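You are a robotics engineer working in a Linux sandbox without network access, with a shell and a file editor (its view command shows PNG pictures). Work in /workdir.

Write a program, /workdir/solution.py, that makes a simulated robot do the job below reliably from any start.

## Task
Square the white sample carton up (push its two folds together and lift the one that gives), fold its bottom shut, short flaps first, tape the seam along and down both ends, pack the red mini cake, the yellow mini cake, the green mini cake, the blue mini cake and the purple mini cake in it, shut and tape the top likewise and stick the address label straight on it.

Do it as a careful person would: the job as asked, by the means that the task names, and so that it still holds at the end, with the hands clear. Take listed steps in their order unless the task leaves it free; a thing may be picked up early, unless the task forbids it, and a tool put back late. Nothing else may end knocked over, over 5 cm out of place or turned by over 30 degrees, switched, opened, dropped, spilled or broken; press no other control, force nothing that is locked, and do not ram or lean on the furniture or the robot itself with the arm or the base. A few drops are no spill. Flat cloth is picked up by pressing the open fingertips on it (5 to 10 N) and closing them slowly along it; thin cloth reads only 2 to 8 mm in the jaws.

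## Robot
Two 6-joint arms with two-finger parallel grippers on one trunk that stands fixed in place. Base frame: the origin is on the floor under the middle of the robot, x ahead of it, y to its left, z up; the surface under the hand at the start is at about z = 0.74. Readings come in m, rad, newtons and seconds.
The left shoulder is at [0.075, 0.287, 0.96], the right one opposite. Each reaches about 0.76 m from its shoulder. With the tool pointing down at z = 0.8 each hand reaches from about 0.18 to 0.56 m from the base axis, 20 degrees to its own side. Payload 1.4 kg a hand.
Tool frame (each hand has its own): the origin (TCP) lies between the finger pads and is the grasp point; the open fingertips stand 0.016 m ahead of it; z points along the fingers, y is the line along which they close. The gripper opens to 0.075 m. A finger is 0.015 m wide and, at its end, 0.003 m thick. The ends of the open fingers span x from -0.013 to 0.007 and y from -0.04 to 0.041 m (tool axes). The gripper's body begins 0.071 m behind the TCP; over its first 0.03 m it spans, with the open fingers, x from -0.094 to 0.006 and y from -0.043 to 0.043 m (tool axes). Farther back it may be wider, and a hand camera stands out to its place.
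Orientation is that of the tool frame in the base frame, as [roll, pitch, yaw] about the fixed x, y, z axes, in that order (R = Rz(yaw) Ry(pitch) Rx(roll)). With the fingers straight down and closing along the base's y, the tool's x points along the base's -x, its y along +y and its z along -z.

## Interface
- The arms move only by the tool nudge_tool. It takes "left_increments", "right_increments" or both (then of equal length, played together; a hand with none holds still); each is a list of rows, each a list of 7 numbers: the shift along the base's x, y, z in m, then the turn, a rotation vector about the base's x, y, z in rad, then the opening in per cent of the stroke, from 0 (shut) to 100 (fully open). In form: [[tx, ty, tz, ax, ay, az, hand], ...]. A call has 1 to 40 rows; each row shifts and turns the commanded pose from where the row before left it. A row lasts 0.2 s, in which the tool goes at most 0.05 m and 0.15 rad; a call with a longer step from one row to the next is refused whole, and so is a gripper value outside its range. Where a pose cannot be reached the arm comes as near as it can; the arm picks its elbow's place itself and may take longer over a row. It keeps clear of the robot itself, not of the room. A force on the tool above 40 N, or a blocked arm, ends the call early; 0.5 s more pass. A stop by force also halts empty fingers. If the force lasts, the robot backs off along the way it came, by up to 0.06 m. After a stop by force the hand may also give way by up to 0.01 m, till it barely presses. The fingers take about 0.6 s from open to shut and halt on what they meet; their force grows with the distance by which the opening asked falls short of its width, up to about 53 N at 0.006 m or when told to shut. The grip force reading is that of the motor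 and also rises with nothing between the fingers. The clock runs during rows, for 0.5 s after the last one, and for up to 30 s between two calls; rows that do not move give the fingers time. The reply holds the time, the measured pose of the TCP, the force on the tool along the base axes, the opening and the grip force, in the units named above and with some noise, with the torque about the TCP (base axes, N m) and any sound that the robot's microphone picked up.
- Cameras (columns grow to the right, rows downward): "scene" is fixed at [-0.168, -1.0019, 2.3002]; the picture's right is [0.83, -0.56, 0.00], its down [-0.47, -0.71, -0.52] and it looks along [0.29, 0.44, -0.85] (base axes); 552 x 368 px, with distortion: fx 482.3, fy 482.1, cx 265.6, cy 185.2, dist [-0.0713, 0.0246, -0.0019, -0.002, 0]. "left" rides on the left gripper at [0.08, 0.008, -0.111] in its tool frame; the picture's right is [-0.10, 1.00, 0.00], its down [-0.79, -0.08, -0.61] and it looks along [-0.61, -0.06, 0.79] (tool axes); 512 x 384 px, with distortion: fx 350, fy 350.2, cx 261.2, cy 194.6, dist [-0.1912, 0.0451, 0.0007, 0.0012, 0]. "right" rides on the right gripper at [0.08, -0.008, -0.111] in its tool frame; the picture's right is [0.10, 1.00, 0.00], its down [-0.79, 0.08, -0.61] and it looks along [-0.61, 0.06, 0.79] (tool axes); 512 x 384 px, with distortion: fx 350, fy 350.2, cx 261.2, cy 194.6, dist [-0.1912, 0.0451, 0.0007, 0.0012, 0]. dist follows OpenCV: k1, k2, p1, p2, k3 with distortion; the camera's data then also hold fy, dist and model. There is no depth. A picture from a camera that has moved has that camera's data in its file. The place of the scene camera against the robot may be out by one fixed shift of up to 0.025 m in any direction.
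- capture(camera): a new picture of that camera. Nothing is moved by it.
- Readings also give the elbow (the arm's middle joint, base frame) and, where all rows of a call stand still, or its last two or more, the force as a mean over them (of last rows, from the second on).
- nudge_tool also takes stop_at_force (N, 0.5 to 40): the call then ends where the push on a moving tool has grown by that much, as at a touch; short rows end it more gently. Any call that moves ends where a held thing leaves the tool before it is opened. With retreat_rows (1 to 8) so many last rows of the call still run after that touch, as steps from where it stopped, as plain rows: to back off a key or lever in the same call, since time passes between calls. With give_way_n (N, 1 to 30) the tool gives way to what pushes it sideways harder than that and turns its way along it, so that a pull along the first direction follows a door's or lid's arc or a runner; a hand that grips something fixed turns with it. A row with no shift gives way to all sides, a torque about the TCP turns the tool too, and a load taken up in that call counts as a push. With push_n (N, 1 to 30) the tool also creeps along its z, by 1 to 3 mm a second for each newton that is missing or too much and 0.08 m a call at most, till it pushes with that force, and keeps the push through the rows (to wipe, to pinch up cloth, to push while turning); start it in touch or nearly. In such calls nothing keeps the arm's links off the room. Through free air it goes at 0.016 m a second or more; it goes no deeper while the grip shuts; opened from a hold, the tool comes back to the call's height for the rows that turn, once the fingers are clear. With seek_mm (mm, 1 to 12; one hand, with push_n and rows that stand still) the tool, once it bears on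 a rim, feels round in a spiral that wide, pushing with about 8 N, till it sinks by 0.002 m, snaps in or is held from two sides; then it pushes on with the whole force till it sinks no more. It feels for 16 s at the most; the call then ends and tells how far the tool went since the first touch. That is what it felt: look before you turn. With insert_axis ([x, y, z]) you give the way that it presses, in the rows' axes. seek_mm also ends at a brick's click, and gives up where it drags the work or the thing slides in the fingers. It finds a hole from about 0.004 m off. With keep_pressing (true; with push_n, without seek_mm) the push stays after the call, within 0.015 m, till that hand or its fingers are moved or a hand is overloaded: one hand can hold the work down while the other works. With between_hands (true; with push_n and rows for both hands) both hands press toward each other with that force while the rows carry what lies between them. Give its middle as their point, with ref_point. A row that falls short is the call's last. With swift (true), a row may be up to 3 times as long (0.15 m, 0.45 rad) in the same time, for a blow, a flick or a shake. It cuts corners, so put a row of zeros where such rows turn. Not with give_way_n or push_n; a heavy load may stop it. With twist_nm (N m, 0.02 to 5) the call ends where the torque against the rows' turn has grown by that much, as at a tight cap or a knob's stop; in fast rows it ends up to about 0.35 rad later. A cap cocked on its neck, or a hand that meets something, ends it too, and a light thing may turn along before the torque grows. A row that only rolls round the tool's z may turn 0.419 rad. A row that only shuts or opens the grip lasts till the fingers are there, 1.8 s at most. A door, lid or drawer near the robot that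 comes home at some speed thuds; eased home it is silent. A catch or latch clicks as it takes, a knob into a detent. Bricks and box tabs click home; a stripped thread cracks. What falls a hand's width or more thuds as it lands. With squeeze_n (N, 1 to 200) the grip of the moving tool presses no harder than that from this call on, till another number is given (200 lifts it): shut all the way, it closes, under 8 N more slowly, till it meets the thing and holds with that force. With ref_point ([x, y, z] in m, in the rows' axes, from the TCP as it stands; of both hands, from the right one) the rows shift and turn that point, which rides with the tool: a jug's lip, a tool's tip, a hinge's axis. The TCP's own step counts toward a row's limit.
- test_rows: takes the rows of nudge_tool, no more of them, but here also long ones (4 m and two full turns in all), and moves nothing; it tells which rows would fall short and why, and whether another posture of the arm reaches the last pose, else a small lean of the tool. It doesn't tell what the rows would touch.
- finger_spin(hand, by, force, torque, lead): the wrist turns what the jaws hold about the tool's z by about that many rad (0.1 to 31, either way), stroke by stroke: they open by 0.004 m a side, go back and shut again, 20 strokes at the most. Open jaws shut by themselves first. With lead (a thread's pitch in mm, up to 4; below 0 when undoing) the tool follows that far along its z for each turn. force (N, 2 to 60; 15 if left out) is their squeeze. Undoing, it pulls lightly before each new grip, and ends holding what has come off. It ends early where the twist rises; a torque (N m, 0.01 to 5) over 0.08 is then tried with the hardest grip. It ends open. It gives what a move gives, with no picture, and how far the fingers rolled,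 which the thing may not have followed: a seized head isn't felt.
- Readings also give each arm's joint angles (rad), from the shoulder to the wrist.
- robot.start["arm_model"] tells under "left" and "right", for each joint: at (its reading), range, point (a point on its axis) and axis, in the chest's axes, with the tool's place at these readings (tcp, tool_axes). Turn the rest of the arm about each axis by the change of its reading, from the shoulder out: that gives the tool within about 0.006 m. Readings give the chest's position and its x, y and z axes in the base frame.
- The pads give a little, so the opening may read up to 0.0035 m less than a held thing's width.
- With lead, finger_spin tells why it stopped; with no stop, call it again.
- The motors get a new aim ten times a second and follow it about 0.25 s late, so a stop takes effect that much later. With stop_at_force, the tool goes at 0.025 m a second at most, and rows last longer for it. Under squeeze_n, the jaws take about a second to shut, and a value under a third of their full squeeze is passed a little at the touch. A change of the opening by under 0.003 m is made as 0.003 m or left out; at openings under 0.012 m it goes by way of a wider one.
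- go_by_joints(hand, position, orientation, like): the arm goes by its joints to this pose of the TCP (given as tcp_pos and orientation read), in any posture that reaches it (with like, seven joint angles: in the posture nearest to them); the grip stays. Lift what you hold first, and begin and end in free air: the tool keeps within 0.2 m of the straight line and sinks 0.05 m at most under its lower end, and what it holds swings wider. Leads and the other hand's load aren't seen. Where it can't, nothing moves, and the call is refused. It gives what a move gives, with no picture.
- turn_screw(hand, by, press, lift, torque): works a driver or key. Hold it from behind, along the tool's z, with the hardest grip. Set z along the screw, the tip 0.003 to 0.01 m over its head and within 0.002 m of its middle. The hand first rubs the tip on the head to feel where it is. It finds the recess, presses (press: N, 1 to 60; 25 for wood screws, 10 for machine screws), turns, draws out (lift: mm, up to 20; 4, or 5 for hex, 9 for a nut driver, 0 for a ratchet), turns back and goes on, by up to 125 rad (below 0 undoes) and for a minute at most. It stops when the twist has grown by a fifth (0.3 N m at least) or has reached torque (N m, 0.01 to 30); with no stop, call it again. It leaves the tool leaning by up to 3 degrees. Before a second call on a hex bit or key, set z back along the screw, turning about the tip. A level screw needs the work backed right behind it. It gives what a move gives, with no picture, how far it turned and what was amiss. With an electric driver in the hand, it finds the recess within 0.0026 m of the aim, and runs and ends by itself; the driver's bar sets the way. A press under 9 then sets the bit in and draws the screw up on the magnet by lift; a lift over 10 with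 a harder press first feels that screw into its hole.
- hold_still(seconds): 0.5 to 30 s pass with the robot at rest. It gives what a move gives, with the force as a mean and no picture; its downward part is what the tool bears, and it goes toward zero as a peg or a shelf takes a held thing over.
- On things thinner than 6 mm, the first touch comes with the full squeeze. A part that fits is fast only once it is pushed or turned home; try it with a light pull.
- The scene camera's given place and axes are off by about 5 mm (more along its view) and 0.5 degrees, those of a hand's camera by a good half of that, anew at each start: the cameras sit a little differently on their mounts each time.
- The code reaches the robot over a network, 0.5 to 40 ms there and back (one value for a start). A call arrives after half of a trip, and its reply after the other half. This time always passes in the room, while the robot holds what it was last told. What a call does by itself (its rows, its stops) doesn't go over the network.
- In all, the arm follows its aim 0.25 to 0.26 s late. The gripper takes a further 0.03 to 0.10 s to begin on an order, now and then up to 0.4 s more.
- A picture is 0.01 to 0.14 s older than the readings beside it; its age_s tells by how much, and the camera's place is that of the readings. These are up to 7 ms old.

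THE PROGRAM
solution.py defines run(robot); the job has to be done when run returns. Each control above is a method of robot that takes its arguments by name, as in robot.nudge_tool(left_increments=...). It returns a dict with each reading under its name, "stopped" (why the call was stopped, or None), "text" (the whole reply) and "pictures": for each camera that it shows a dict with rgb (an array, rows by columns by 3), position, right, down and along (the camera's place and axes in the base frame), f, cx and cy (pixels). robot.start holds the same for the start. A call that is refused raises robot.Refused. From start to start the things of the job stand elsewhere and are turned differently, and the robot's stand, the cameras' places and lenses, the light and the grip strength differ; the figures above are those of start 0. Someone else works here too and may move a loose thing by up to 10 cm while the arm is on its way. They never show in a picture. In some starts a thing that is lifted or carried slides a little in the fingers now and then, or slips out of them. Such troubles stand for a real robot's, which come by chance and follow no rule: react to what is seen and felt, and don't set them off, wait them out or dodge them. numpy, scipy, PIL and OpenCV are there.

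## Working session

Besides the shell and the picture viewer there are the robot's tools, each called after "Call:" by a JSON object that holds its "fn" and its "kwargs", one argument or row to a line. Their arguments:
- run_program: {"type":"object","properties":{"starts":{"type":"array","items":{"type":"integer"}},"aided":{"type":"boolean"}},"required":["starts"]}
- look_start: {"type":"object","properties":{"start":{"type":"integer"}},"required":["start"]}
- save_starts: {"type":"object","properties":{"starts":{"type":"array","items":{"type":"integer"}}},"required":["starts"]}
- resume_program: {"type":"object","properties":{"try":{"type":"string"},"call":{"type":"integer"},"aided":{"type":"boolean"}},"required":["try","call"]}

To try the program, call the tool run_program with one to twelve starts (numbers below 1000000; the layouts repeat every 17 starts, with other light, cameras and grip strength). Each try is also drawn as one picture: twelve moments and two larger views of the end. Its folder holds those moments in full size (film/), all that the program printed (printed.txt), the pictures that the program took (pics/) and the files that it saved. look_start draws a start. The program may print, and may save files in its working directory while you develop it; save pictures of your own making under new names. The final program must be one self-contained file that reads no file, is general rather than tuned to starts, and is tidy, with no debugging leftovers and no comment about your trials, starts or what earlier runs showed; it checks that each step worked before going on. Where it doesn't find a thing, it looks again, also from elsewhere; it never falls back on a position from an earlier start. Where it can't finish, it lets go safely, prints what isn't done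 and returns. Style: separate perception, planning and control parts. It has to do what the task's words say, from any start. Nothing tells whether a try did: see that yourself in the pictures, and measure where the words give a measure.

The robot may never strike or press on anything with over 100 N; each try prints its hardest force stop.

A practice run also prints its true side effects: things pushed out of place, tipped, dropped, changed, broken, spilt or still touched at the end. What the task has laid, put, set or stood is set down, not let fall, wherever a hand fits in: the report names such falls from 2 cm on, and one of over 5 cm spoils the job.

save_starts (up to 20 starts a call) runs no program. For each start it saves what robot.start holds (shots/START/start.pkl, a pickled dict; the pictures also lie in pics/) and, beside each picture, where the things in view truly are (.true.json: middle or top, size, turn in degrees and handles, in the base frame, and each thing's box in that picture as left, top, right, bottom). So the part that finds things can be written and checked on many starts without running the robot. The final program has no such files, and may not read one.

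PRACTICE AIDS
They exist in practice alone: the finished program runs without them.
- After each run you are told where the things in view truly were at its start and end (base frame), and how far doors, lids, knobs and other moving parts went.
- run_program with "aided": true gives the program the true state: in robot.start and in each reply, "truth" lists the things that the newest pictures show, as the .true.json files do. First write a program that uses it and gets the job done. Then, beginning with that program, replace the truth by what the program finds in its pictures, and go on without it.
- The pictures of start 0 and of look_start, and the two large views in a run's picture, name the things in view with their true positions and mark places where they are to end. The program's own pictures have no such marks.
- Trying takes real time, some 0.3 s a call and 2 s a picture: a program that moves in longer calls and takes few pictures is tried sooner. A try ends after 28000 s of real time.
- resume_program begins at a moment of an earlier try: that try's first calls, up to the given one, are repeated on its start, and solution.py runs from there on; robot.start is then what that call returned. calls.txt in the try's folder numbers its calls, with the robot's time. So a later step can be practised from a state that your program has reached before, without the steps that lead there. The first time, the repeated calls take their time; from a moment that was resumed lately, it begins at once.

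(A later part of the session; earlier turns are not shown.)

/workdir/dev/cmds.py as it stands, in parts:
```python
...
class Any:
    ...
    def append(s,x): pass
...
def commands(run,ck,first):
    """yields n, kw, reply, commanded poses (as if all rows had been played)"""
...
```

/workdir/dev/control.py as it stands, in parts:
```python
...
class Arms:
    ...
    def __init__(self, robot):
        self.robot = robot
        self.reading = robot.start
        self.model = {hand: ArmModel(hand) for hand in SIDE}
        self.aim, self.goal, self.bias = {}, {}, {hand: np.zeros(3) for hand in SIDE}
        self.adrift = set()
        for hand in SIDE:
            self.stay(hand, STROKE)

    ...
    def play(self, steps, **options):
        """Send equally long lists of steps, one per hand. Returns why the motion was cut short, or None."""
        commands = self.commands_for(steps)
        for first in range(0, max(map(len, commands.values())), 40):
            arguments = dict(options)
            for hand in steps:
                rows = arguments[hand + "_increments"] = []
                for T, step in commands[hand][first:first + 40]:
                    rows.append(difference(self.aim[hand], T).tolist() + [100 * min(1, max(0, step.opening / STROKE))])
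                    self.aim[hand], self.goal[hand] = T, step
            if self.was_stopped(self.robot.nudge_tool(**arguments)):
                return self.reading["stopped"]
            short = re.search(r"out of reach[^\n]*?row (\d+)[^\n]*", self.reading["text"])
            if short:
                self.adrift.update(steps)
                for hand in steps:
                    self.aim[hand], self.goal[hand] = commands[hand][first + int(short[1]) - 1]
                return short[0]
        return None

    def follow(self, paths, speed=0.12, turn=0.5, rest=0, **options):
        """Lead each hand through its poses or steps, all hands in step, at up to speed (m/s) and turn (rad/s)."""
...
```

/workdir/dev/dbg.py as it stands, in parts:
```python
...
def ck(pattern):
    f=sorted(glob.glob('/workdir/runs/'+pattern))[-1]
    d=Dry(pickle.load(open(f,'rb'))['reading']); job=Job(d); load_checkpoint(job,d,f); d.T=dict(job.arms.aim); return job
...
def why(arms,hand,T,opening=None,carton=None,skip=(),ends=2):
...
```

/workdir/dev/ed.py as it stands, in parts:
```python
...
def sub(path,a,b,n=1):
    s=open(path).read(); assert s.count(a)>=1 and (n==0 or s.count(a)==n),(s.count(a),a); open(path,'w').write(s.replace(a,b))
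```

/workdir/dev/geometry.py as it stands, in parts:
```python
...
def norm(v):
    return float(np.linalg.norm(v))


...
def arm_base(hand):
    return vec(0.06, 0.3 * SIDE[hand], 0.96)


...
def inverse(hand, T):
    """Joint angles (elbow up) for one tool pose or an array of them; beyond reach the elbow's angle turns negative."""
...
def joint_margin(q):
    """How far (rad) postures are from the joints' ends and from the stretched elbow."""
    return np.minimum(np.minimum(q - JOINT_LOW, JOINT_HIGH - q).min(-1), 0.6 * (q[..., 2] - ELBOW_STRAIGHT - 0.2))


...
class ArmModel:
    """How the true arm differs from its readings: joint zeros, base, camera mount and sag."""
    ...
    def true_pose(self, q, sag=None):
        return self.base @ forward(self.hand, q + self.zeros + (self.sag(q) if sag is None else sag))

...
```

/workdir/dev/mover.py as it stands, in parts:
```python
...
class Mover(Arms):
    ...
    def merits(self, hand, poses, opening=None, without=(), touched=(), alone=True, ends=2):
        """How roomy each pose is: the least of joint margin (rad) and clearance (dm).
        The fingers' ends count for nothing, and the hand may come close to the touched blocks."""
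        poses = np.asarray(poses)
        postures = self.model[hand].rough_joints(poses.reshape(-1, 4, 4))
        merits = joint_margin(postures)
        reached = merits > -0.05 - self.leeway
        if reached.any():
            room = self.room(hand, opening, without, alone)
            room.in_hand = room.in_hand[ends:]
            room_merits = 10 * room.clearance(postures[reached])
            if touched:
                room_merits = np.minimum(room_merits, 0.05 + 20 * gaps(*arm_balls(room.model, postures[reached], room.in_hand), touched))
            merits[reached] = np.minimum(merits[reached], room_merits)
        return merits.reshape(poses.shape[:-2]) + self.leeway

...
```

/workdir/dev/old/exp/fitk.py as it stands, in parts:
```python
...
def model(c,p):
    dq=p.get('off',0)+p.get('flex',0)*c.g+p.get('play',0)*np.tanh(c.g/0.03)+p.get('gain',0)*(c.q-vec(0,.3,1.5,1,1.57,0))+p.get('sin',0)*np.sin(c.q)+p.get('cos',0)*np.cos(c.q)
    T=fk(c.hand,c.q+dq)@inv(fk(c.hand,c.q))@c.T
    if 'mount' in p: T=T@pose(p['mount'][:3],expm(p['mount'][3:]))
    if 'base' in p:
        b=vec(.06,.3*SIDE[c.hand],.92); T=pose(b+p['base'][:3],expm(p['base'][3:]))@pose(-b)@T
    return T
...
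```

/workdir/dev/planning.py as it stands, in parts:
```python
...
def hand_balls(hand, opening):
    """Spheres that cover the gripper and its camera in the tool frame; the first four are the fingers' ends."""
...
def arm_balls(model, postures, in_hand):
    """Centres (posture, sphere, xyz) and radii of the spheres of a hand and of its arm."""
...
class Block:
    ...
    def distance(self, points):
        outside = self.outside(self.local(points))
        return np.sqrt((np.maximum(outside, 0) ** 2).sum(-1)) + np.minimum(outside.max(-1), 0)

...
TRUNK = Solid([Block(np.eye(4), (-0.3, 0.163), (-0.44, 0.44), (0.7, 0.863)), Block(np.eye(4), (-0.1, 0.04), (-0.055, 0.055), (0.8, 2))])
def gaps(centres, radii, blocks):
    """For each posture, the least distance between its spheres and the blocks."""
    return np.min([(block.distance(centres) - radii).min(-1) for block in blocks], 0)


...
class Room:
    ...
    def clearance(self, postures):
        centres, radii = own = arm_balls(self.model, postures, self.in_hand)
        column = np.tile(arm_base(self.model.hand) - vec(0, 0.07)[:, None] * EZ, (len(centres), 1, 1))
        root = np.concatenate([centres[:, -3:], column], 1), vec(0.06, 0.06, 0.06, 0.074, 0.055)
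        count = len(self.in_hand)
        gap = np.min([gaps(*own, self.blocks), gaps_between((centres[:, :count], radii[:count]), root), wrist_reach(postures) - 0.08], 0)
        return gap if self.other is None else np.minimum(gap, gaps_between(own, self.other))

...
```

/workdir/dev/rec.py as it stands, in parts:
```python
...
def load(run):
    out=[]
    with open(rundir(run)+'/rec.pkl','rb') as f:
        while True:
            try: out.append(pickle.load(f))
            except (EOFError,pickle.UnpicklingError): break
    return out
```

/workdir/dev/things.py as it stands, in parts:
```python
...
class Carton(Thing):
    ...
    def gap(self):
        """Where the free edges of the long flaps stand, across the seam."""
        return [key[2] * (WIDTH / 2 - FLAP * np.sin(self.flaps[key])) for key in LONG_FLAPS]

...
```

```bash
cd /workdir/dev; cat cmds.py rec.py dbg.py; cat go.sh da.sh lg.sh; grep -v "heard: rip" ../runs/087_start295/log.txt | grep -n -i "trouble\|body" | head -30
```

```text
from drive import *
from rec import load, rundir
import re
class Any:
    def __setstate__(s,d): pass
    def extend(s,x): pass
    def append(s,x): pass
class U(pickle.Unpickler):
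    def find_class(s,m,n):
        try: return super().find_class(m,n)
        except Exception: return Any
def commands(run,ck,first):
    """yields n, kw, reply, commanded poses (as if all rows had been played)"""
    aim=dict(U(open(glob.glob('/workdir/runs/'+ck)[0],'rb')).load()['arms']['aim'])
    for n,name,kw,r in load(run):
        if n<=first: continue
        if name=='go_by_joints': aim[kw['hand']]=pose(kw['position'],Rotation.from_euler('xyz',kw['orientation']).as_matrix())
        if name=='nudge_tool':
            s=re.search(r'out of reach[^\n]*?row (\d+)',r['text'])
            for h in SIDE:
                for row in kw.get(h+'_increments',[])[:int(s[1]) if s else None]: aim[h]=moved(aim[h],np.array(row[:6]))
            yield n,kw,r,dict(aim)
import pickle, numpy as np, os
class Rec:
    """dev wrapper: records all calls"""
    def __init__(s,robot):
        s.r=robot; s.start=robot.start; s.Refused=robot.Refused; s.n=0
        s.f=open('rec.pkl','wb'); s.dump('start',{},robot.start)
    def dump(s,name,kw,r):
        pickle.dump((s.n,name,kw,r),s.f); s.f.flush()
    def __getattr__(s,name):
        def f(**kw):
            s.n+=1
            r=getattr(s.r,name)(**kw); s.dump(name,kw,r); return r
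        return f
def rundir(run):
    import glob
    run=str(run); a,_,b=run.partition('_')
    return sorted(glob.glob(f'/workdir/runs/{int(a):03d}_'+(f'start{b}' if b else '*')))[0]
def load(run):
    out=[]
    with open(rundir(run)+'/rec.pkl','rb') as f:
        while True:
            try: out.append(pickle.load(f))
            except (EOFError,pickle.UnpicklingError): break
    return out
from dry import *
def ck(pattern):
    f=sorted(glob.glob('/workdir/runs/'+pattern))[-1]
    d=Dry(pickle.load(open(f,'rb'))['reading']); job=Job(d); load_checkpoint(job,d,f); d.T=dict(job.arms.aim); return job
def att(T):
    z=T[:3,2]; a=azimuth(z); p=np.arcsin(-z[2]); R=(rz(a)@ry(p-PI/2)@FINGERS_DOWN).T@T[:3,:3]
    return tuple(round(x/DEG) for x in (a,p,azimuth(R[:,0])))
def why(arms,hand,T,opening=None,carton=None,skip=(),ends=2):
    m=arms.model[hand]; q=m.rough_joints(T); M=np.minimum(q-JOINT_LOW,JOINT_HIGH-q); M[2]=min(M[2],.6*(q[2]-ELBOW_STRAIGHT-.2))
    S=arms.shape(hand,opening)[ends:]; C,R=arm_balls(m,q,S); w=[]
    for name,t in arms.things.items():
        bl=(carton or t).blocks(skip) if name=='carton' else t.blocks()
        D=np.array([b.distance(C[0])-R for b in bl]); k,j=np.unravel_index(D.argmin(),D.shape); w.append((D.min(),'%s%d/b%d'%(name,k,j+ends)))
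    w.append((Room(m,S,[Block(np.eye(4),(5,6),(5,6),(5,6))]).clearance(q)[0],'self'))
    return '%s %s J%d %.2f '%(tf(T,TIP),att(T),M.argmin()+1,M.min())+' '.join('%s %.0f'%(n,1000*d) for d,n in sorted(w)[:2])
#!/bin/bash
# go.sh [checkpoint-glob] [until]: write the dev stub
ck=None; [ -n "$1" ] && [ "$1" != - ] && ck="'$(ls /workdir/runs/$1 | tail -1)'"
un=None; [ -n "$2" ] && un="'$2'"
printf "import sys\nsys.path.insert(0,'/workdir/dev')\nimport drive\ndef run(robot): drive.run(robot,$ck,$un,${3:-5})\n" > /workdir/solution.py; tail -1 /workdir/solution.py
#!/bin/bash
# da.sh until layouts...: dry runs, two at a time
export OMP_NUM_THREADS=1 OPENBLAS_NUM_THREADS=1; u=$1; shift
echo "$@" | tr ' ' '\n' | xargs -P2 -I{} /workdir/dev/py dryall.py $u {} | sort -n
#!/bin/bash
for d in /workdir/runs/$1*; do echo "== $d"; grep "^TEXT\|TROUBLE\|^TAPE\|^MOVED\|^SIGHT\|^HOLD\|^MISFIT\|^FOUND\|Trace$2" $d/log.txt | grep -v "heard: rip$" | cut -c1-230; grep "^DONE" $d/log.txt | tail -1; done
24:TROUBLE 249 the carton has been moved < close:287 sight_gun:75 sight_gun:296 confirm:21
72:TEXT 476 left hand out of reach, approached as far as the arm can: row 2 (row 2: the arm would meet the robot's body; short by 0.005 m and 0.0 rad)
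73:TROUBLE 476 an arm was stopped: out of reach, approached as far as the arm can: row 2 (row 2: the arm would meet the robot's body; short by 0.005 m and 0.0 rad) < pack:389 move_cake:222 put_down:194 go:135 move:132 confirm:21
78:TEXT 508 left hand out of reach, approached as far as the arm can: row 1 (row 1: the arm would meet the robot's body; short by 0.005 m and 0.0 rad)
79:TROUBLE 508 an arm was stopped: out of reach, approached as far as the arm can: row 1 (row 1: the arm would meet the robot's body; short by 0.005 m and 0.0 rad) < pack:389 move_cake:222 put_down:194 go:135 move:132 confirm:21
84:TEXT 542 left hand out of reach, approached as far as the arm can: row 1 (row 1: the arm would meet the robot's body; short by 0.006 m and 0.0 rad)
85:TROUBLE 542 an arm was stopped: out of reach, approached as far as the arm can: row 1 (row 1: the arm would meet the robot's body; short by 0.006 m and 0.0 rad) < pack:389 move_cake:222 put_down:194 go:135 move:132 confirm:21
90:TEXT 576 left hand out of reach, approached as far as the arm can: row 1 (row 1: the arm would meet the robot's body; short by 0.006 m and 0.0 rad)
91:TROUBLE 576 an arm was stopped: out of reach, approached as far as the arm can: row 1 (row 1: the arm would meet the robot's body; short by 0.006 m and 0.0 rad) < pack:389 move_cake:222 put_down:194 go:135 move:132 confirm:21
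96:TEXT 609 left hand out of reach, approached as far as the arm can: row 1 (row 1: the arm would meet the robot's body; short by 0.005 m and 0.0 rad)
97:TROUBLE 609 an arm was stopped: out of reach, approached as far as the arm can: row 1 (row 1: the arm would meet the robot's body; short by 0.005 m and 0.0 rad) < pack:389 move_cake:222 put_down:194 go:135 move:132 confirm:21
102:TEXT 640 left hand out of reach, approached as far as the arm can: row 1 (row 1: the arm would meet the robot's body; short by 0.004 m and 0.017 rad)
103:TEXT 641 left hand out of reach, approached as far as the arm can: row 1 (row 1: the arm would meet the robot's body; short by 0.005 m and 0.0 rad)
104:TROUBLE 641 an arm was stopped: out of reach, approached as far as the arm can: row 1 (row 1: the arm would meet the robot's body; short by 0.005 m and 0.0 rad) < pack:389 move_cake:222 put_down:194 go:135 move:132 confirm:21
```

```bash
cd /workdir/dev; cat drive.py | sed -n 1,135p; ls ../runs/087_start295 | head -60
```

```text
"""dev driver: truth-backed finders, checkpoints, dry world"""
import glob, time, copy
import job as J
from job import *
from lab import Lab, log, pickle, os, sys, traceback
from lab2 import true_carton
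np.set_printoptions(precision=3,suppress=True,linewidth=200)
import worker as W
def relabel(c,guess):
    best=None
    for s in ((1,1,1),(1,-1,-1),(-1,1,-1),(-1,-1,1)):
        T=c.T@pose(R=np.diag(s).astype(float)); score=np.trace(T[:3,:3].T@guess.T[:3,:3])
        if best is None or score>best[0]: best=(score,Carton(T,{(e*s[2],a,d*s[a]):v for (e,a,d),v in c.flaps.items()},c.shear*s[2]))
    return best[1]
def truth_carton(truth):
    """frame with z toward the top end"""
    loc={'left':-EX,'right':EX,'front':EY,'back':-EY}
    shear=(90-truth.get('right wall',truth.get('left wall'))['now'])*DEG; best=None
    for sh in (shear,-shear):
        c=Carton(np.eye(4),None,sh); P=[];Q=[]
        for k,t in truth.items():
            w=k.split()
            if k=='carton': P.append(c.hinge(1,1,1)[:3,3]*vec(1,1,0)); Q.append(t['centre'])
            elif w[-1]=='flap':
                key=(1 if w[1]=='top' else -1,int(w[0] in('front','back')),int(loc[w[0]].sum())); P.append(c.hinge(*key)[:3,3]); Q.append(t['pivot']); c.flaps[key]=t['now']*DEG
            elif w[-1]=='wall': P.append(c.hinge(1,int(w[0]=='back'),int(loc[w[0]].sum()))[:3,3]*vec(1,1,0)); Q.append(t['centre'])
        P,Q=np.array(P),np.array(Q); R,e=Rotation.align_vectors(Q-Q.mean(0),P-P.mean(0)); R=R.as_matrix(); c.T=pose(Q.mean(0)-R@P.mean(0),R)
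        if best is None or e<best[0]: best=(e,c)
    return best[1],best[0]
def show(c):
    f=lambda e:' '.join('%d'%round(c.flaps[(e,)+k[1:]]/DEG) for k in (LEFT_FLAP,RIGHT_FLAP,NEAR_FLAP,FAR_FLAP))
    return 'at %s yaw %.1f z%s shear %.1f LRNF %s / %s'%(c.T[:3,3],azimuth(c.T[:3,0])/DEG,c.T[:3,2].round(2),c.shear/DEG,f(1),f(-1))
def err(t,x): return 'NONE' if x is None else '%.0f %.0f %.1f'%(*(x.middle-t.middle)[:2]*1000,difference(t.T,x.T)[5]/DEG*bool(x.TURN))
def cerr(t,c): return err(t,c)+' z%.0f sh%.1f fl '%((c.T-t.T)[2,3]*1000,(c.shear-t.shear)/DEG)+' '.join('%.0f'%((c.flaps[k]-t.flaps[k])/DEG) for k in SHORT_FLAPS+LONG_FLAPS)
NAMES=['survey','upend','bottom','turn',*COLOURS,'top','label']
def true_thing(lab,name,near):
    if name=='gun': t=lab.truth['red tape gun']; return Gun.lying_at(t['centre'],t['yaw']*DEG)
    if name=='feeder': t=lab.truth['address label']; return Feeder(pose(t['centre'],rz((t['yaw']+90)*DEG)))
    if name in COLOURS: return Cake(on_table(min(lab.cakes if lab.n>60 else lab.all_cakes.values(),key=lambda t:norm(t['centre']-near.middle))['centre']),name)
    fresh={k:t for k,t in lab.truth.items() if t['n']>lab.n-2 or lab.n<60}
    c,e=truth_carton({**{k:t for k,t in lab.truth.items() if 'wall' in k and not any('wall' in f for f in fresh)},**fresh})
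    for k,t in lab.truth.items():
        w=k.split()
        if w[-1]=='flap': c.flaps[(1 if w[1]=='top' else -1,int(w[0] in('front','back')),1 if w[0] in('right','front') else -1)]=t['now']*DEG
    return relabel(c,near)
class Stop(Exception): pass
class DevJob(Job):
    stage=0; troubles=0; limit=99
    def true(s,name,near):
        try: return true_thing(s.arms.robot,name,near)
        except Exception: return None
    def keep(s,kind,**k):
        a=s.arms; pickle.dump(dict(kind=kind,views=k.pop('views',None) or [e.view for e in s.seen],n=a.robot.n,arms=[a.spheres(h,a.where(h)) for h in SIDE],things=dict(s.things),**k),open('see_%03d_%s.pkl'%(a.robot.n,kind),'wb'))
    def survey(s):
        def cal(views):
            m=calibrate(views); s.views=views; log('MISFIT %.2f'%m[1]); return m
        W.calibrate=cal; super().survey(); true={k:s.true(k,s.things[k]) for k in SOUGHT}
        s.keep('things',views=s.__dict__.pop('views'),true={**s.things,**true})
        log('FOUND',*['%s %s [%s]'%(k,s.things[k].middle[:2].round(2),true[k] and err(true[k],s.things[k])) for k in SOUGHT])
    def see_carton(s,*g,**k):
        guesses=g or s.guesses or [s.carton]; before=dict(s.things); c=super().see_carton(*g,**k); t=s.true('carton',c)
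        log('SEE',s.arms.robot.n,sys._getframe(1).f_code.co_name,show(c),'off',err(guesses[0],c),'like %.2f'%likeness(c,s.seen),'ERR',t and cerr(t,c))
        for n in ('gun',*COLOURS):
            if s.things.get(n) is not before.get(n): log('MOVED',n,err(before[n],s.things[n]))
        s.keep('carton',expected=guesses[0],guesses=guesses,true=t or c)
        if not k: checkpoint(s)
        return c
    def still_there(s,name,hand,*a,**k):
        e=s.things[name]
        try: return super().still_there(name,hand,*a,**k)
        finally:
            x=s.things.get(name); t=s.true(name,x or e); log('THING',s.arms.robot.n,name,'off',err(e,x),'like %.2f'%likeness(x or e,s.seen),'ERR',t and err(t,x)); s.keep(name if name not in COLOURS else 'cake',expected=e,true=t or x)
    def sight_gun(s):
        g=None
        try: g=super().sight_gun(); return g
        finally:
            G=Gun(s.arms.where('right')@inv(TAPING_GRIP)); c=s.carton; t=s.true('carton',c); tg=dict(s.arms.robot.truth.get('red tape gun',{})); s.keep('sight',expected=G,true=t,gun=tg)
            from gtrue import true_gun
            N=g is not None and GunNose(s.arms.where('right')@inv(g))
            log('SIGHT',s.arms.robot.n,N and (inv(G.T)@N.T)[:3,3]*1000,N and 'like %.2f'%likeness(N,s.seen,.3),'true',tg and t and (inv(G.T)@c.T@inv(t.T)@true_gun(G.T,tg))[:3,3]*1000,'gap %.3f'%np.ptp(c.gap))
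    def hold_long_flaps(s):
        try: super().hold_long_flaps()
        finally: log('HOLD %.1f'%(1000*(s.arms.where('left')-s.arms.aimed('left'))[2,3]))
    def tape(s,grip):
        a=s.arms; old=a.track; out=[]
        def tr(legs,*x,**k):
            old(legs,*x,**k); st=legs[0]['right'][0]
            if norm(st.wrench[:3])>3: out.append('%d'%(1000*(tf(a.where('right'),st.at)-tf(st.T,st.at))@unit(st.wrench[:3])))
        a.track=tr
        try: super().tape(grip)
        finally: a.__dict__.pop('track',0); log('BEYOND',*out)
    def look_inside(s):
        ev=super().look_inside(); c=s.carton; x=find(c,ev,shown=.2); s.keep('inside',expected=c,true=c)
        log('INSIDE',s.arms.robot.n,err(c,x),'like %.2f'%likeness(x or c,ev,.2)); return ev
    def lift(s,hand,name,*a):
        if name=='gun': log('STAYS %.2f'%likeness(s.things[name],s.seen,.05)); s.keep('near',expected=s.things[name],true=s.things[name])
        log('LIFT',s.arms.robot.n,hand,name,'width %.4f'%s.arms.width(hand)); super().lift(hand,name,*a)
    def is_taped(s):
        if not s.carton.shut: return False
        a=taped_share(s.carton,s.seen,-.115,.115),taped_depth(s.carton,s.seen,-1); r=super().is_taped()
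        log('TAPE %.2f %.3f'%a,'%.3f'%taped_depth(s.carton,s.seen,1),r); s.keep('tape',expected=s.carton,true=s.carton); return r
    def recover(s):
        log('RECOVER',s.arms.robot.n)
        try: super().recover()
        except Exception: log(traceback.format_exc()); raise
    def attempt(s,step,tries=6):
        def f():
            try: step()
            except (Failure,s.arms.robot.Refused) as e:
                log('TROUBLE',s.arms.robot.n,e,'<',*[x.name+':%d'%x.lineno for x in traceback.extract_tb(e.__traceback__)[1:]]); s.arms.robot.capture(camera='scene'); s.troubles+=1
                if s.troubles>s.limit: raise Stop
                raise
        return super().attempt(f,tries)
def checkpoint(job):
    a=job.arms; lab=a.robot; d={k:v for k,v in a.__dict__.items() if k not in('robot','reading','track')}
    for f in glob.glob('ck_%03d_*'%lab.n): os.remove(f)
    pickle.dump(dict(arms=d,job={k:v for k,v in job.__dict__.items() if k not in('arms','things','seen','troubles','limit')},n=lab.n,truth=lab.truth,cakes=lab.cakes,all_cakes=lab.all_cakes,
        reading={k:v for k,v in a.reading.items() if k!='pictures'}),open('ck_%03d_%s.pkl'%(lab.n,(NAMES+['end'])[job.stage]),'wb'))
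def load_checkpoint(job,lab,f):
    d=pickle.load(open(f,'rb')); job.arms.__dict__.update(d['arms']); job.arms.reading=d['reading']; job.things=job.arms.things; job.__dict__.update(d['job'])
    lab.n,lab.truth,lab.cakes,lab.all_cakes=d['n'],d['truth'],d['cakes'],d['all_cakes']
def run(robot,ck=None,until=None,limit=5):
    lab=Lab(robot); t0=time.time()
    if ck:
        class S: start=pickle.load(open(ck,'rb'))['reading']
        job=DevJob(S); job.arms.robot=lab; load_checkpoint(job,lab,ck); job.look(SIDE)
    else: job=DevJob(lab)
    job.limit=limit; steps=job.steps(); last=NAMES.index(until)+1 if until else len(steps)
    try:
        while job.stage<last and job.attempt(steps[job.stage][1]):
            log('DONE',lab.n,NAMES[job.stage],'t=%.0f real=%.0f cpu=%.0f'%(job.arms.reading['time'],time.time()-t0,time.process_time())); job.stage+=1; checkpoint(job)
        if job.stage==len(steps): job.attempt(job.return_gun,3); job.park(*SIDE)
        print('reached',(NAMES+['end'])[job.stage])
    except Exception as e:
        isinstance(e,Stop) or log(traceback.format_exc()); print('FAILED',lab.n,NAMES[min(job.stage,10)],repr(e))
calls.txt
ck_051_upend.pkl
ck_091_upend.pkl
ck_095_upend.pkl
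ck_116_upend.pkl
ck_127_bottom.pkl
ck_139_bottom.pkl
ck_157_bottom.pkl
ck_174_bottom.pkl
ck_204_bottom.pkl
ck_222_bottom.pkl
ck_233_bottom.pkl
ck_269_bottom.pkl
ck_337_bottom.pkl
ck_340_turn.pkl
ck_348_turn.pkl
ck_362_turn.pkl
ck_373_turn.pkl
ck_385_red.pkl
ck_411_yellow.pkl
ck_436_green.pkl
ck_464_blue.pkl
ck_496_blue.pkl
ck_528_blue.pkl
ck_562_blue.pkl
ck_596_blue.pkl
ck_629_blue.pkl
film
film.png
log.txt
pics
printed.txt
rec.pkl
see_051_things.pkl
see_054_cake.pkl
see_069_gun.pkl
see_075_near.pkl
see_091_carton.pkl
see_095_carton.pkl
see_116_carton.pkl
see_127_carton.pkl
see_139_carton.pkl
see_157_carton.pkl
see_174_carton.pkl
see_204_carton.pkl
see_222_carton.pkl
see_233_carton.pkl
see_236_gun.pkl
see_244_near.pkl
see_249_sight.pkl
see_269_carton.pkl
see_272_gun.pkl
see_280_near.pkl
see_285_sight.pkl
see_337_carton.pkl
see_340_tape.pkl
see_348_carton.pkl
see_362_carton.pkl
see_373_carton.pkl
see_385_carton.pkl
```

```bash
cd /workdir; grep -h "meet the robot\|would meet" runs/*/log.txt | sed 's/TEXT [0-9]* //' | cut -c1-140 | sort | uniq -c | sort -rn | head -20; grep -l "would meet" runs/*/log.txt
```

```text
      3 left hand out of reach, approached as far as the arm can: row 1 (row 1: the arm would meet the robot's body; short by 0.005 m and 0.0 rad)
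      2 right hand out of reach, approached as far as the arm can: row 4 (row 4: the arm would meet the other arm; short by 0.005 m and 0.0 rad)
      2 left hand out of reach, approached as far as the arm can: row 1 (row 1: the arm would meet the robot's body; short by 0.006 m and 0.0 rad)
      1 right hand out of reach, approached as far as the arm can: row 9 (row 9: the arm would meet the other arm; short by 0.012 m and 0.017 rad)
      1 right hand out of reach, approached as far as the arm can: row 8 (row 8: the arm would meet the robot's body; short by 0.015 m and 0.052 rad
      1 right hand out of reach, approached as far as the arm can: row 6 (row 6: the arm would meet the robot's body; short by 0.009 m and 0.052 rad
      1 right hand out of reach, approached as far as the arm can: row 6 (row 6: the arm would meet the robot's body; short by 0.005 m and 0.07 rad)
      1 right hand out of reach, approached as far as the arm can: row 3 (row 3: the arm would meet the other arm; short by 0.01 m and 0.0 rad)
      1 right hand out of reach, approached as far as the arm can: row 3 (row 3: the arm would meet the other arm; short by 0.006 m and 0.035 rad)
      1 right hand out of reach, approached as far as the arm can: row 2 (row 2: the arm would meet the other arm; short by 0.012 m and 0.052 rad)
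      1 right hand out of reach, approached as far as the arm can: row 2 (row 2: the arm would meet the other arm; short by 0.005 m and 0.0 rad)
      1 right hand out of reach, approached as far as the arm can: row 16 (row 16: the arm would meet the robot's body; short by 0.003 m and 0.052 r
      1 right hand out of reach, approached as far as the arm can: row 10 (row 10: the arm would meet the other arm; short by 0.009 m and 0.017 rad)
      1 right hand out of reach, approached as far as the arm can: row 1 (row 1: the arm would meet the robot's body; short by 0.018 m and 0.052 rad
      1 right hand out of reach, approached as far as the arm can: row 1 (row 1: the arm would meet the robot's body; short by 0.015 m and 0.052 rad
      1 right hand out of reach, approached as far as the arm can: row 1 (row 1: the arm would meet the robot's body; short by 0.014 m and 0.052 rad
      1 right hand out of reach, approached as far as the arm can: row 1 (row 1: the arm would meet the robot's body; short by 0.007 m and 0.035 rad
      1 right hand out of reach, approached as far as the arm can: row 1 (row 1: the arm would meet the other arm; short by 0.009 m and 0.017 rad)
      1 left hand out of reach, approached as far as the arm can: row 2 (row 2: the arm would meet the robot's body; short by 0.005 m and 0.0 rad)
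      1 left hand out of reach, approached as far as the arm can: row 13 (row 13: the arm would meet the other arm; short by 0.009 m and 0.087 rad)
runs/026_start3/log.txt
runs/029_start3/log.txt
runs/039_start3/log.txt
runs/046_start3/log.txt
runs/047_start3/log.txt
runs/054_start3/log.txt
runs/055_start3/log.txt
runs/062_start3/log.txt
runs/068_start16/log.txt
runs/068_start21/log.txt
runs/069_start110/log.txt
runs/072_start136/log.txt
runs/072_start146/log.txt
runs/083_start222/log.txt
runs/087_start295/log.txt
```

```bash
cd /workdir/dev; export OMP_NUM_THREADS=1 OPENBLAS_NUM_THREADS=1; cat > /tmp/a.py <<'E'
from dbg import *
from cmds import commands
job=ck('087_start295/ck_464*'); a=job.arms
for n,kw,r,aim in commands('87_295','087_start295/ck_464*',464):
    if 474<=n<=476:
        for h in SIDE:
            q=inverse(h,aim[h]); T=a.model[h].true_pose(q)
            print(n,h,q.round(2),aim[h][:3,3].round(3),why(a,h,T,0.05))
        if n==476:
            h='left'; q=inverse(h,aim[h]); m=ArmModel(h)
            C,R=arm_balls(m,q,hand_balls(h,0.05))
            for i,(c,rr) in enumerate(zip(C[0],R)):
                if i>=12: print(i,c.round(3),rr,[round(1000*(b.distance(c)-rr)) for b in TRUNK], 'own base',round(1000*(norm(c-arm_base('left'))-rr)),'other base',round(1000*(norm(c-arm_base('right'))-rr)))
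            print(r['left_elbow'])
E
./py /tmp/a.py
```

```text
474 left [ 1.25  0.71  1.75  0.53  1.94 -1.88] [ 0.292 -0.084  0.796] [ 0.301 -0.075  0.77 ] (0, 70, 180) J6 0.17 trunk0/b18 11 carton9/b29 15
474 right [-0.7  -0.3   1.7   1.3   1.57 -0.  ] [ 0.241 -0.452  1.077] [ 0.243 -0.456  1.061] (-42, 65, 0) J4 0.23 self 68 trunk1/b36 159
475 left [ 1.26  0.73  1.75  0.53  1.94 -1.88] [ 0.289 -0.084  0.791] [ 0.298 -0.075  0.765] (1, 70, -178) J6 0.17 trunk0/b20 8 carton9/b29 15
475 right [-0.7  -0.3   1.7   1.3   1.57 -0.  ] [ 0.241 -0.452  1.077] [ 0.243 -0.456  1.061] (-42, 65, 0) J4 0.23 self 68 trunk1/b36 159
476 left [ 1.26  0.75  1.75  0.5   1.94 -1.88] [ 0.288 -0.084  0.78 ] [ 0.298 -0.075  0.754] (2, 70, -178) J6 0.17 trunk0/b20 8 carton9/b29 14
476 right [-0.7  -0.3   1.7   1.3   1.57 -0.  ] [ 0.241 -0.452  1.077] [ 0.243 -0.456  1.061] (-42, 65, 0) J4 0.23 self 68 trunk1/b36 159
12 [ 0.243 -0.057  0.857] 0.02 [60, 183] own base 394 other base 301
13 [ 0.243 -0.084  0.857] 0.02 [60, 186] own base 418 other base 282
14 [ 0.244 -0.111  0.857] 0.02 [61, 192] own base 442 other base 263
15 [ 0.213 -0.058  0.844] 0.02 [30, 153] own base 386 other base 289
16 [ 0.214 -0.085  0.845] 0.02 [31, 156] own base 410 other base 269
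17 [ 0.215 -0.112  0.845] 0.02 [32, 163] own base 434 other base 249
18 [ 0.184 -0.059  0.832] 0.02 [1, 124] own base 380 other base 280
19 [ 0.184 -0.086  0.833] 0.02 [1, 128] own base 405 other base 259
20 [ 0.185 -0.112  0.833] 0.02 [2, 136] own base 429 other base 239
21 [ 0.2   -0.085  0.879] 0.038 [2, 124] own base 379 other base 231
22 [ 0.189 -0.084  0.904] 0.038 [11, 114] own base 371 other base 219
23 [ 0.179 -0.084  0.93 ] 0.038 [31, 104] own base 365 other base 210
24 [ 0.245 -0.084  0.884] 0.008 [77, 199] own base 425 other base 287
25 [ 0.264 -0.085  0.892] 0.008 [97, 218] own base 433 other base 296
26 [ 0.282 -0.087  0.901] 0.008 [117, 236] own base 442 other base 306
27 [ 0.3   -0.088  0.909] 0.008 [137, 254] own base 451 other base 316
28 [ 0.318 -0.09   0.917] 0.018 [147, 262] own base 451 other base 318
29 [ 0.204 -0.147  0.926] 0.04 [35, 148] own base 431 other base 173
30 [ 0.193 -0.111  0.958] 0.036 [64, 126] own base 396 other base 195
31 [ 0.181 -0.075  0.991] 0.042 [87, 100] own base 353 other base 215
32 [ 0.173 -0.049  1.028] 0.042 [123, 91] own base 331 other base 241
33 [ 0.164 -0.023  1.065] 0.042 [160, 82] own base 313 other base 272
34 [0.156 0.003 1.102] 0.042 [197, 74] own base 301 other base 306
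35 [0.147 0.029 1.14 ] 0.042 [235, 65] own base 295 other base 343
36 [0.122 0.109 1.152] 0.048 [241, 50] own base 230 other base 408
37 [0.108 0.152 1.104] 0.048 [193, 70] own base 164 other base 429
38 [0.094 0.195 1.056] 0.048 [145, 102] own base 98 other base 457
[0.121, 0.1169, 1.1591]
```

```bash
cd /workdir/dev; cat search.py; cat ed.py; sed -n 1,66p dry.py; cat dryall.py; grep -n "class ArmModel" -A48 geometry.py
```

```text
from finders import *


def roomiest(merits, step=1):
    """Merits by (waypoint, manner, setting): one manner, and a setting at each waypoint that changes by little.
    Returns the manner, the settings and their least merit."""
    cost = np.exp(-np.clip(merits, -0.5, 0.5) / 0.06)
    settings = np.arange(merits.shape[2])
    change = np.abs(settings[:, None] - settings)
    change = np.where(change > step, 1e9, 0.003 * change ** 2)
    total, came_from = cost[0], []
    for row in cost[1:]:
        options = total[:, None, :] + change
        came_from.append(options.argmin(2))
        total = options.min(2) + row
    manner, setting = np.unravel_index(total.argmin(), total.shape)
    chosen = [setting]
    for back in came_from[::-1]:
        chosen.insert(0, back[manner, chosen[0]])
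    return manner, chosen, float(merits[np.arange(len(chosen)), manner, chosen].min())


ATTITUDES = np.array([rz(a * DEG) @ ry((p - 90) * DEG) @ FINGERS_DOWN @ rz(r * DEG)
                      for p in range(20, 101, 10) for a in range(-105, 106, 15) for r in range(-100, 101, 25)])


def best_pair(arms, poses, merits, opening, count=40):
    """Of each hand's paths, poses by (waypoint, choice), the two that are roomiest together, and their merit."""
    top = {hand: np.argsort(-merits[hand])[:count] for hand in SIDE}
    spheres = {hand: [arms.spheres(hand, poses[hand][:, k], opening) for k in top[hand]] for hand in SIDE}
    found = (-9, 0, 0)
    for i, a in zip(top["left"], spheres["left"]):
        for j, b in zip(top["right"], spheres["right"]):
            own = min(merits["left"][i], merits["right"][j]) + 0.05 * (merits["left"][i] + merits["right"][j])
            if own > found[0]:
                found = max(found, (min(own, 12 * gaps_between(a, b).min()), i, j))
    return {"left": poses["left"][:, found[1]], "right": poses["right"][:, found[2]]}, found[0]


def smoothest(poses, merits, turn=0.45, stiffness=0.3):
    """One of the poses, given by (waypoint, choice), at each waypoint: roomy ones, with small turns between them."""
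    good = [np.argsort(-row)[:400] for row in merits]
    total, came_from = 0, []
    for k, chosen in enumerate(good):
        if k:
            trace = poses[k][chosen, :3, :3].reshape(-1, 9) @ poses[k - 1][good[k - 1], :3, :3].reshape(-1, 9).T
            angle = np.arccos(np.clip((trace - 1) / 2, -1, 1))
            options = total + np.where(angle > turn, 1e9, stiffness * angle ** 2)
            came_from.append(options.argmin(1))
            total = options.min(1)
        total = total + np.exp(-np.clip(merits[k][chosen], -0.5, 0.5) / 0.06)
    picks = [int(total.argmin())]
    for back in came_from[::-1]:
        picks.insert(0, back[picks[0]])
    picks = [chosen[pick] for chosen, pick in zip(good, picks)]
    return [row[k] for row, k in zip(poses, picks)], min(row[k] for row, k in zip(merits, picks)) - 9 * (total.min() > 1e8)


def smoothest_pair(arms, poses, merits, opening, **options):
    """Paths for both hands that also keep them clear of each other."""
    def beside(hand, path):
        return smoothest(poses[hand], [kept_apart(arms, hand, choices, row, opening, arms.spheres(OTHER[hand], [T], opening))
                                       for row, choices, T in zip(merits[hand], poses[hand], path)], **options)

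    results = []
    for hand in SIDE:
        paths, worth = {hand: smoothest(poses[hand], merits[hand], **options)[0]}, {}
        for _ in range(3):
            hand = OTHER[hand]
            paths[hand], worth[hand] = beside(hand, paths[OTHER[hand]])
        results.append((paths, min(worth.values())))
    return max(results, key=lambda result: result[1])


def between(A, B, part):
    return moved(A, difference(A, B) * part)


def best(choices, merits, what, enough=0.3, liking=0.0):
    """The choice with the highest merit; among those with enough, the best liked."""
    k = int(np.argmax(np.minimum(merits, enough) + 0.01 * np.asarray(merits) + liking))
    require(merits[k], what)
    return choices[k]


def first_fit(here, sites, tests, what, to_stay=0.05, to_go=0.14):
    """The thing where it is, or else at the nearest of the sites, if its least merit in the tests is enough; else the best of them."""
    found = (-9, here)
    for site in [here] + sorted(sites, key=lambda site: separation(site, here)):
        merit = 9
        for test in tests:
            if merit > found[0]:
                merit = min(merit, test(site))
        if merit > found[0]:
            found = (merit, site)
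        if merit > (to_stay if site is here else to_go):
            break
    require(found[0], what)
    return here if separation(found[1], here) < 0.013 else found[1]


def require(merit, what):
    if merit < -0.04:
        raise Cramped("there is no room or reach to %s" % what)


def apart(arms, hand, poses, opening, spheres):
    """Merits of poses for keeping clear of the other arm in all of its given postures."""
    own = arms.spheres(hand, poses, opening)
    return 0.03 + 10 * np.min([gaps_between(own, (centres[None], spheres[1])) for centres in spheres[0]], 0)


def kept_apart(arms, hand, poses, merits, opening, spheres):
    merits, fit = np.array(merits), np.asarray(merits) > -0.1
    if fit.any():
        merits[fit] = np.minimum(merits[fit], apart(arms, hand, poses[fit], opening, spheres))
    return merits
"""dev helper: replace whole functions/methods by name"""
import re
def put(path,new,name=None,after=None):
    s=open(path).read(); new=new.strip('\n')+'\n'
    ind=re.match(r' *',new)[0]; own=re.search(r'(?:def|class) (\w+)',new)[1]
    def span(n):
        m=re.search(r'^%s(?:def|class) %s\b'%(ind,n),s,re.M); assert m,n
        e=re.compile(r'\n\n+(?= {0,%d}\S)|\n*\Z'%len(ind)).search(s,m.end()); return m.start(),e.start()+1
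    if after: a=b=span(after)[1]; new=('\n' if ind else '\n\n')+new
    else: a,b=span(name or own)
    open(path,'w').write(s[:a]+new+s[b:])
def cut(path,name):
    s=open(path).read(); m=re.search(r'^( *)(?:def|class) %s\b'%name,s,re.M)
    e=re.compile(r'\n\n+(?= {0,%d}\S)|\n*\Z'%len(m[1])).search(s,m.end()); open(path,'w').write(s[:m.start()]+s[e.end():])
def sub(path,a,b,n=1):
    s=open(path).read(); assert s.count(a)>=1 and (n==0 or s.count(a)==n),(s.count(a),a); open(path,'w').write(s.replace(a,b))
"""dry run of the job against an ideal robot and world: python dry.py LAYOUT|CHECKPOINT [until] [noise]"""
from drive import *
import drive, lab
class Dry:
    class Refused(Exception): pass
    def __init__(s,start):
        s.r={k:v for k,v in start.items() if k!='truth'}; s.r['pictures']=pickle.load(open('/workdir/shots/3/start.pkl','rb'))['pictures']; s.start=s.r; s.t=0; s.n=0
        s.T={h:forward(h,np.delete(s.r[h+'_joint angles'],2)) for h in SIDE}; s.truth={}; s.cakes=[]; s.all_cakes={}
    def reply(s):
        r=dict(s.r); r['stopped']=None; r['text']=''; r['time']=s.t; s.n+=1
        for h in SIDE:
            r[h+'_joint angles']=np.insert(inverse(h,s.T[h]),2,0); r[h+'_tcp_pos']=s.T[h][:3,3]; r[h+'_orientation']=Rotation.from_matrix(s.T[h][:3,:3]).as_euler('xyz')
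        return r
    def nudge_tool(s,**k):
        n=0
        for h in SIDE:
            for row in k.get(h+'_increments',[]):
                assert norm(row[:3])<=.05 and norm(row[3:6])<=.15, row
                s.T[h]=moved(s.T[h],np.array(row[:6]))
            n=max(n,len(k.get(h+'_increments',[])))
        s.t+=n*.2+.5; return s.reply()
    def go_by_joints(s,hand,position,orientation,like=None):
        s.T[hand]=pose(position,Rotation.from_euler('xyz',orientation).as_matrix()); s.t+=2; return s.reply()
    def hold_still(s,seconds): s.t+=seconds; return s.reply()
    def capture(s,camera): return s.reply()
class DryJob(Job):
    noise=0
    def jitter(s,c):
        return c.moved_to(turned(shifted(c.T,np.r_[s.rnd.normal(0,s.noise*.01,2),0]),rz(s.rnd.normal(0,s.noise*3*DEG)),c.T[:3,3]))
    def look(s,hands,on_wood=None): s.arms.rest(); s.pics+=len(hands); return []
    def is_taped(s):
        if s.carton.shut:
            s.view_from(["right"], s.carton.at(END, 0, 0.02), 0.33, s.carton.T[:3, :3] @ vec(-0.75, 0.3, -0.6))
            J.require(unit(tf(s.arms.aimed('right'),(.08,0,-.111))-s.carton.at(END,0,TOP))@s.carton.T[:3,0]-.2,'wall view')
        return False
    def is_labelled(s): return False
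def dry(what,until=None,noise=0.,seed=0,verbose=True):
    os.makedirs('/workdir/tmp/dry',exist_ok=True); os.chdir('/workdir/tmp/dry')
    W.find_carton=lambda guesses,ev: guesses[0] if sys._getframe(2).f_code.co_name in('make_room','slide_to','hold_long_flaps','pack') else job.jitter(guesses[0])
    W.find=lambda t,*a,**k:t; W.likeness=W.stays=J.share=lambda *a:1; W.find_moved=lambda *a:{}; J.holds=lambda *a:True; J.edge_fit=lambda *a:1; J.seam_offset=lambda *a:0*EX; J.find_nose=lambda n,g,e: n.moved_to(n.T@pose(g[:3,3]+job.noise*job.rnd.normal(0,.006)*EX,ry((1+job.noise*job.rnd.normal(0,3))*DEG))@pose(-g[:3,3]))
    J.confirm=W.confirm=lambda *a: None
    low=[]
    def require(merit,what):
        if merit<float(os.environ.get("LOW",.1)): low.append('%s %.2f'%(what,merit))
    import search, plans
    J.require=W.require=search.require=plans.require=require
    Arms.where=lambda s,h: s.aimed(h) if h in s.goal else s.model[h].true_pose(s.joints(h))
    Arms.width=lambda s,h: .022 if h in job.loads and job.loads[h][0]=='gun' else .05
    if isinstance(what,str):
        d=Dry(pickle.load(open(what,'rb'))['reading']); job=DryJob(d); load_checkpoint(job,d,what); d.T=dict(job.arms.aim)
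    else:
        d=Dry(pickle.load(open('/workdir/shots/3/start.pkl','rb'))); job=DryJob(d); job.things.update(what); job.stage=1; job.arms.swing({h:[PARK[h]] for h in SIDE})
    job.noise,job.rnd,job.pics=noise,np.random.default_rng(seed),0; out=[]
    for name,(_,f) in list(zip(NAMES+['home'],job.steps()+[(0,job.return_gun)]))[job.stage:NAMES.index(until)+1 if until else None]:
        t,c=d.t,time.time(); del low[:]
        try: f()
        except Exception as e:
            if verbose: traceback.print_exc()
            out.append('%s FAILED %r %s %s'%(name,e,low,[x.name for x in traceback.extract_tb(e.__traceback__)[1:]])); print(out[-1]) if verbose else 0; break
        if low: out.append('%s: %s'%(name,'; '.join(low)))
        if verbose: print('%-9s %4.0fs cpu %.1f %s'%(name,d.t-t,time.time()-c,'; '.join(low)),flush=True)
    return job,out,d.t
def layout(k): return pickle.load(open('/workdir/tmp/lay_%d.pkl'%(k%17),'rb'))
if __name__=='__main__':
    a=sys.argv[1:]+[None]*3
    job,_,t=dry(layout(int(a[0])) if a[0].isdigit() else a[0],a[1] if a[1]!='-' else None,float(a[2] or 0)); print('total %.0f s, %d pictures'%(t,job.pics))
"""python dryall.py [until] [layouts...]: dry runs on the recorded surveys"""
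from dry import *
if __name__=='__main__':
    until=sys.argv[1] if sys.argv[1]!='-' else None
    for k in list(map(int,sys.argv[2:])) or range(17):
        L=layout(k); g=L['gun']; p,y=footing(L['carton'])
        job,out,t=dry(L,until,float(os.environ.get('NOISE',0)),k+int(os.environ.get('SEED',0)),False)
        print(k,'gun',tf(g.T,g.MIDDLE)[:2].round(2),round(azimuth(g.T[:3,0])/DEG),'carton',p.round(2),round(y/DEG),'%.0fs'%t,' | '.join(out),flush=True)
204:class ArmModel:
205-    """How the true arm differs from its readings: joint zeros, base, camera mount and sag."""
206-    SPREAD = np.r_[vec(0.4, 0.7, 0.7, 2.5, 2, 2) * DEG, [0.012] * 3, vec(1, 1.5, 0.7) * DEG, [0.003] * 3, [0.3 * DEG] * 3]
207-    FLEX = vec(0, 0.05, 0.02, 0.5, 0.8, 0.5) * DEG
208-    PLAY = vec(0, 0, 0, 0.13, 0.07, 0) * DEG
209-
210-    def __init__(self, hand, errors=None):
211-        self.hand = hand
212-        self.errors = np.zeros(18) if errors is None else errors
213-        self.zeros = self.errors[:6]
214-        self.base = shifted(turned(np.eye(4), expm(self.errors[9:12]), arm_base(hand)), self.errors[6:9])
215-        self.mount = pose(self.errors[12:15], expm(self.errors[15:]))
216-        self.load = (0.0, vec(0, 0, 0))
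217-
218-    def sag(self, q):
219-        T, places, axes = chain(self.hand, q)
220-        centres = np.array([(places[1] + places[2]) / 2, (places[2] + places[3]) / 2, (places[3] + places[4]) / 2,
221-                            tf(T, (-0.044, 0, -0.17)), tf(T, (-0.035, 0, -0.11)), tf(T, self.load[1])])
222-        weights = 9.81 * vec(1.3, 0.9, 0.4, 0.35, 0.65, self.load[0])
223-        torque = np.zeros(6)
224-        for j in range(1, 6):
225-            lever = weights[j - 1:] @ (centres[j - 1:] - places[j])
226-            torque[j] = lever[0] * axes[j, 1] - lever[1] * axes[j, 0]
227-        return self.FLEX * torque + self.PLAY * np.tanh(torque / 0.03)
228-
229-    def true_pose(self, q, sag=None):
230-        return self.base @ forward(self.hand, q + self.zeros + (self.sag(q) if sag is None else sag))
231-
232-    def joints_for(self, T):
233-        """The joint readings at which the tool truly is at T."""
234-        q = self.rough_joints(T)
235-        return q - self.sag(q)
236-
237-    def rough_joints(self, poses):
238-        return inverse(self.hand, inv(self.base) @ poses) - self.zeros
239-
240-    def margin(self, poses):
241-        return joint_margin(self.rough_joints(poses))
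```

```bash
cd /workdir/dev; export OMP_NUM_THREADS=1 OPENBLAS_NUM_THREADS=1; cat > /tmp/a.py <<'E'
from ed import *
sub('planning.py','''        return gap if self.other is None else''','''        near = gaps(*own, TRUNK) < 0.06
        if near.any():  # the robot guards its trunk by the arm as it reads it
            as_read = arm_balls(ArmModel(self.model.hand), np.atleast_2d(postures)[near], self.in_hand)
            gap[near] = np.minimum(gap[near], gaps(*as_read, TRUNK) - 0.008)
        return gap if self.other is None else''')
sub('control.py','''        self.adrift = set()
''','''        self.adrift = set()
        self.barred = {hand: [] for hand in SIDE}  # postures at which the robot has guarded its body
''')
sub('control.py','''                    self.aim[hand], self.goal[hand] = commands[hand][first + int(short[1]) - 1]
''','''                    self.aim[hand], self.goal[hand] = commands[hand][first + int(short[1]) - 1]
                    if re.search(hand + " hand out of reach[^\\n]*body", self.reading["text"]):
                        self.barred[hand].append(inverse(hand, self.aim[hand]))
''')
sub('mover.py','''        merits = joint_margin(postures)
''','''        merits = np.min([joint_margin(postures)] + [0.6 * np.abs(postures - q).max(1) - 0.04 for q in self.barred[hand]], 0)
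''')
E
./py /tmp/a.py; cat > /tmp/b.py <<'E'
from rec import *
for n,name,kw,r in load('87_295'):
    if n==476: print(r['text'][:600])
E
./py /tmp/b.py; sed -i 's/job.arms.__dict__.update(d\[.arms.\]);/job.arms.__dict__.update(d["arms"]);/' drive.py; ./py dry.py ../runs/087_start295/ck_464_blue.pkl purple; time LOW=.03 ./da.sh - 0 1 2 3 4 5 6 7 8 9 10 11 12 13 14 15 16
```

```text
time: 877.7
left_tcp_pos: [0.2932, -0.0838, 0.7945]
left_orientation: [3.107, -0.396, 0.046]
left_contact_force: [0.7, 0.8, 0.5]
left_torque: [0.04, 0.01, 0.0]
left_grip_width: 0.0533
left_grip_force: 7.2
left_joint angles: [1.248, 0.717, 0.0, 1.756, 0.518, 1.941, -1.885]
left_elbow: [0.121, 0.1169, 1.1591]
left hand out of reach, approached as far as the arm can: row 2 (row 2: the arm would meet the robot's body; short by 0.005 m and 0.0 rad)
right_tcp_pos: [0.2415, -0.4491, 1.0743]
right_orientation: [3.133, 0.443, 2.435]
right_contact_force: [-0.2, 2.0, -2.7]
right_torque: [0.0, -0.09, -0.0
Traceback (most recent call last):
  File "/workdir/dev/dry.py", line 66, in <module>
    job,_,t=dry(layout(int(a[0])) if a[0].isdigit() else a[0],a[1] if a[1]!='-' else None,float(a[2] or 0)); print('total %.0f s, %d pictures'%(t,job.pics))
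            ~~~^^^^^^^^^^^^^^^^^^^^^^^^^^^^^^^^^^^^^^^^^^^^^^^^^^^^^^^^^^^^^^^^^^^^^^^^^^^^^^^^^^^^^^^^^^^^
  File "/workdir/dev/dry.py", line 50, in dry
    d=Dry(pickle.load(open(what,'rb'))['reading']); job=DryJob(d); load_checkpoint(job,d,what); d.T=dict(job.arms.aim)
                      ~~~~^^^^^^^^^^^
FileNotFoundError: [Errno 2] No such file or directory: '../runs/087_start295/ck_464_blue.pkl'
0 gun [ 0.4  -0.65] 4 carton [ 0.36 -0.23] -110 983s 
1 gun [ 0.61 -0.53] -3 carton [ 0.53 -0.15] -87 1039s 
2 gun [ 0.57 -0.62] 36 carton [ 0.43 -0.16] -62 1000s 
3 gun [ 0.46 -0.62] 13 carton [ 0.37 -0.21] -87 1018s upend: stand the carton up 0.01; stand the carton up 0.01
4 gun [ 0.47 -0.61] 8 carton [ 0.48 -0.23] -90 1038s 
5 gun [ 0.6  -0.64] -17 carton [ 0.55 -0.24] -110 1037s 
6 gun [ 0.36 -0.56] 5 carton [ 0.38 -0.14] -96 989s 
7 gun [ 0.59 -0.58] 13 carton [ 0.46 -0.19] -88 1044s 
8 gun [ 0.37 -0.71] -4 carton [ 0.4  -0.33] -112 1015s 
9 gun [ 0.49 -0.68] 4 carton [ 0.41 -0.23] -82 963s 
10 gun [ 0.47 -0.68] 41 carton [ 0.43 -0.29] -46 978s 
11 gun [ 0.51 -0.68] 17 carton [ 0.56 -0.27] -116 1022s 
12 gun [ 0.44 -0.74] 6 carton [ 0.45 -0.32] -94 1014s 
13 gun [ 0.56 -0.57] 4 carton [ 0.47 -0.19] -48 1041s 
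14 gun [ 0.61 -0.47] 11 carton [ 0.5  -0.12] -71 1013s 
15 gun [ 0.51 -0.54] 1 carton [ 0.31 -0.2 ] -96 967s 
16 gun [ 0.52 -0.68] -1 carton [ 0.49 -0.29] -87 1028s 
real	5m11.011s
user	9m52.638s
sys	0m4.367s
```

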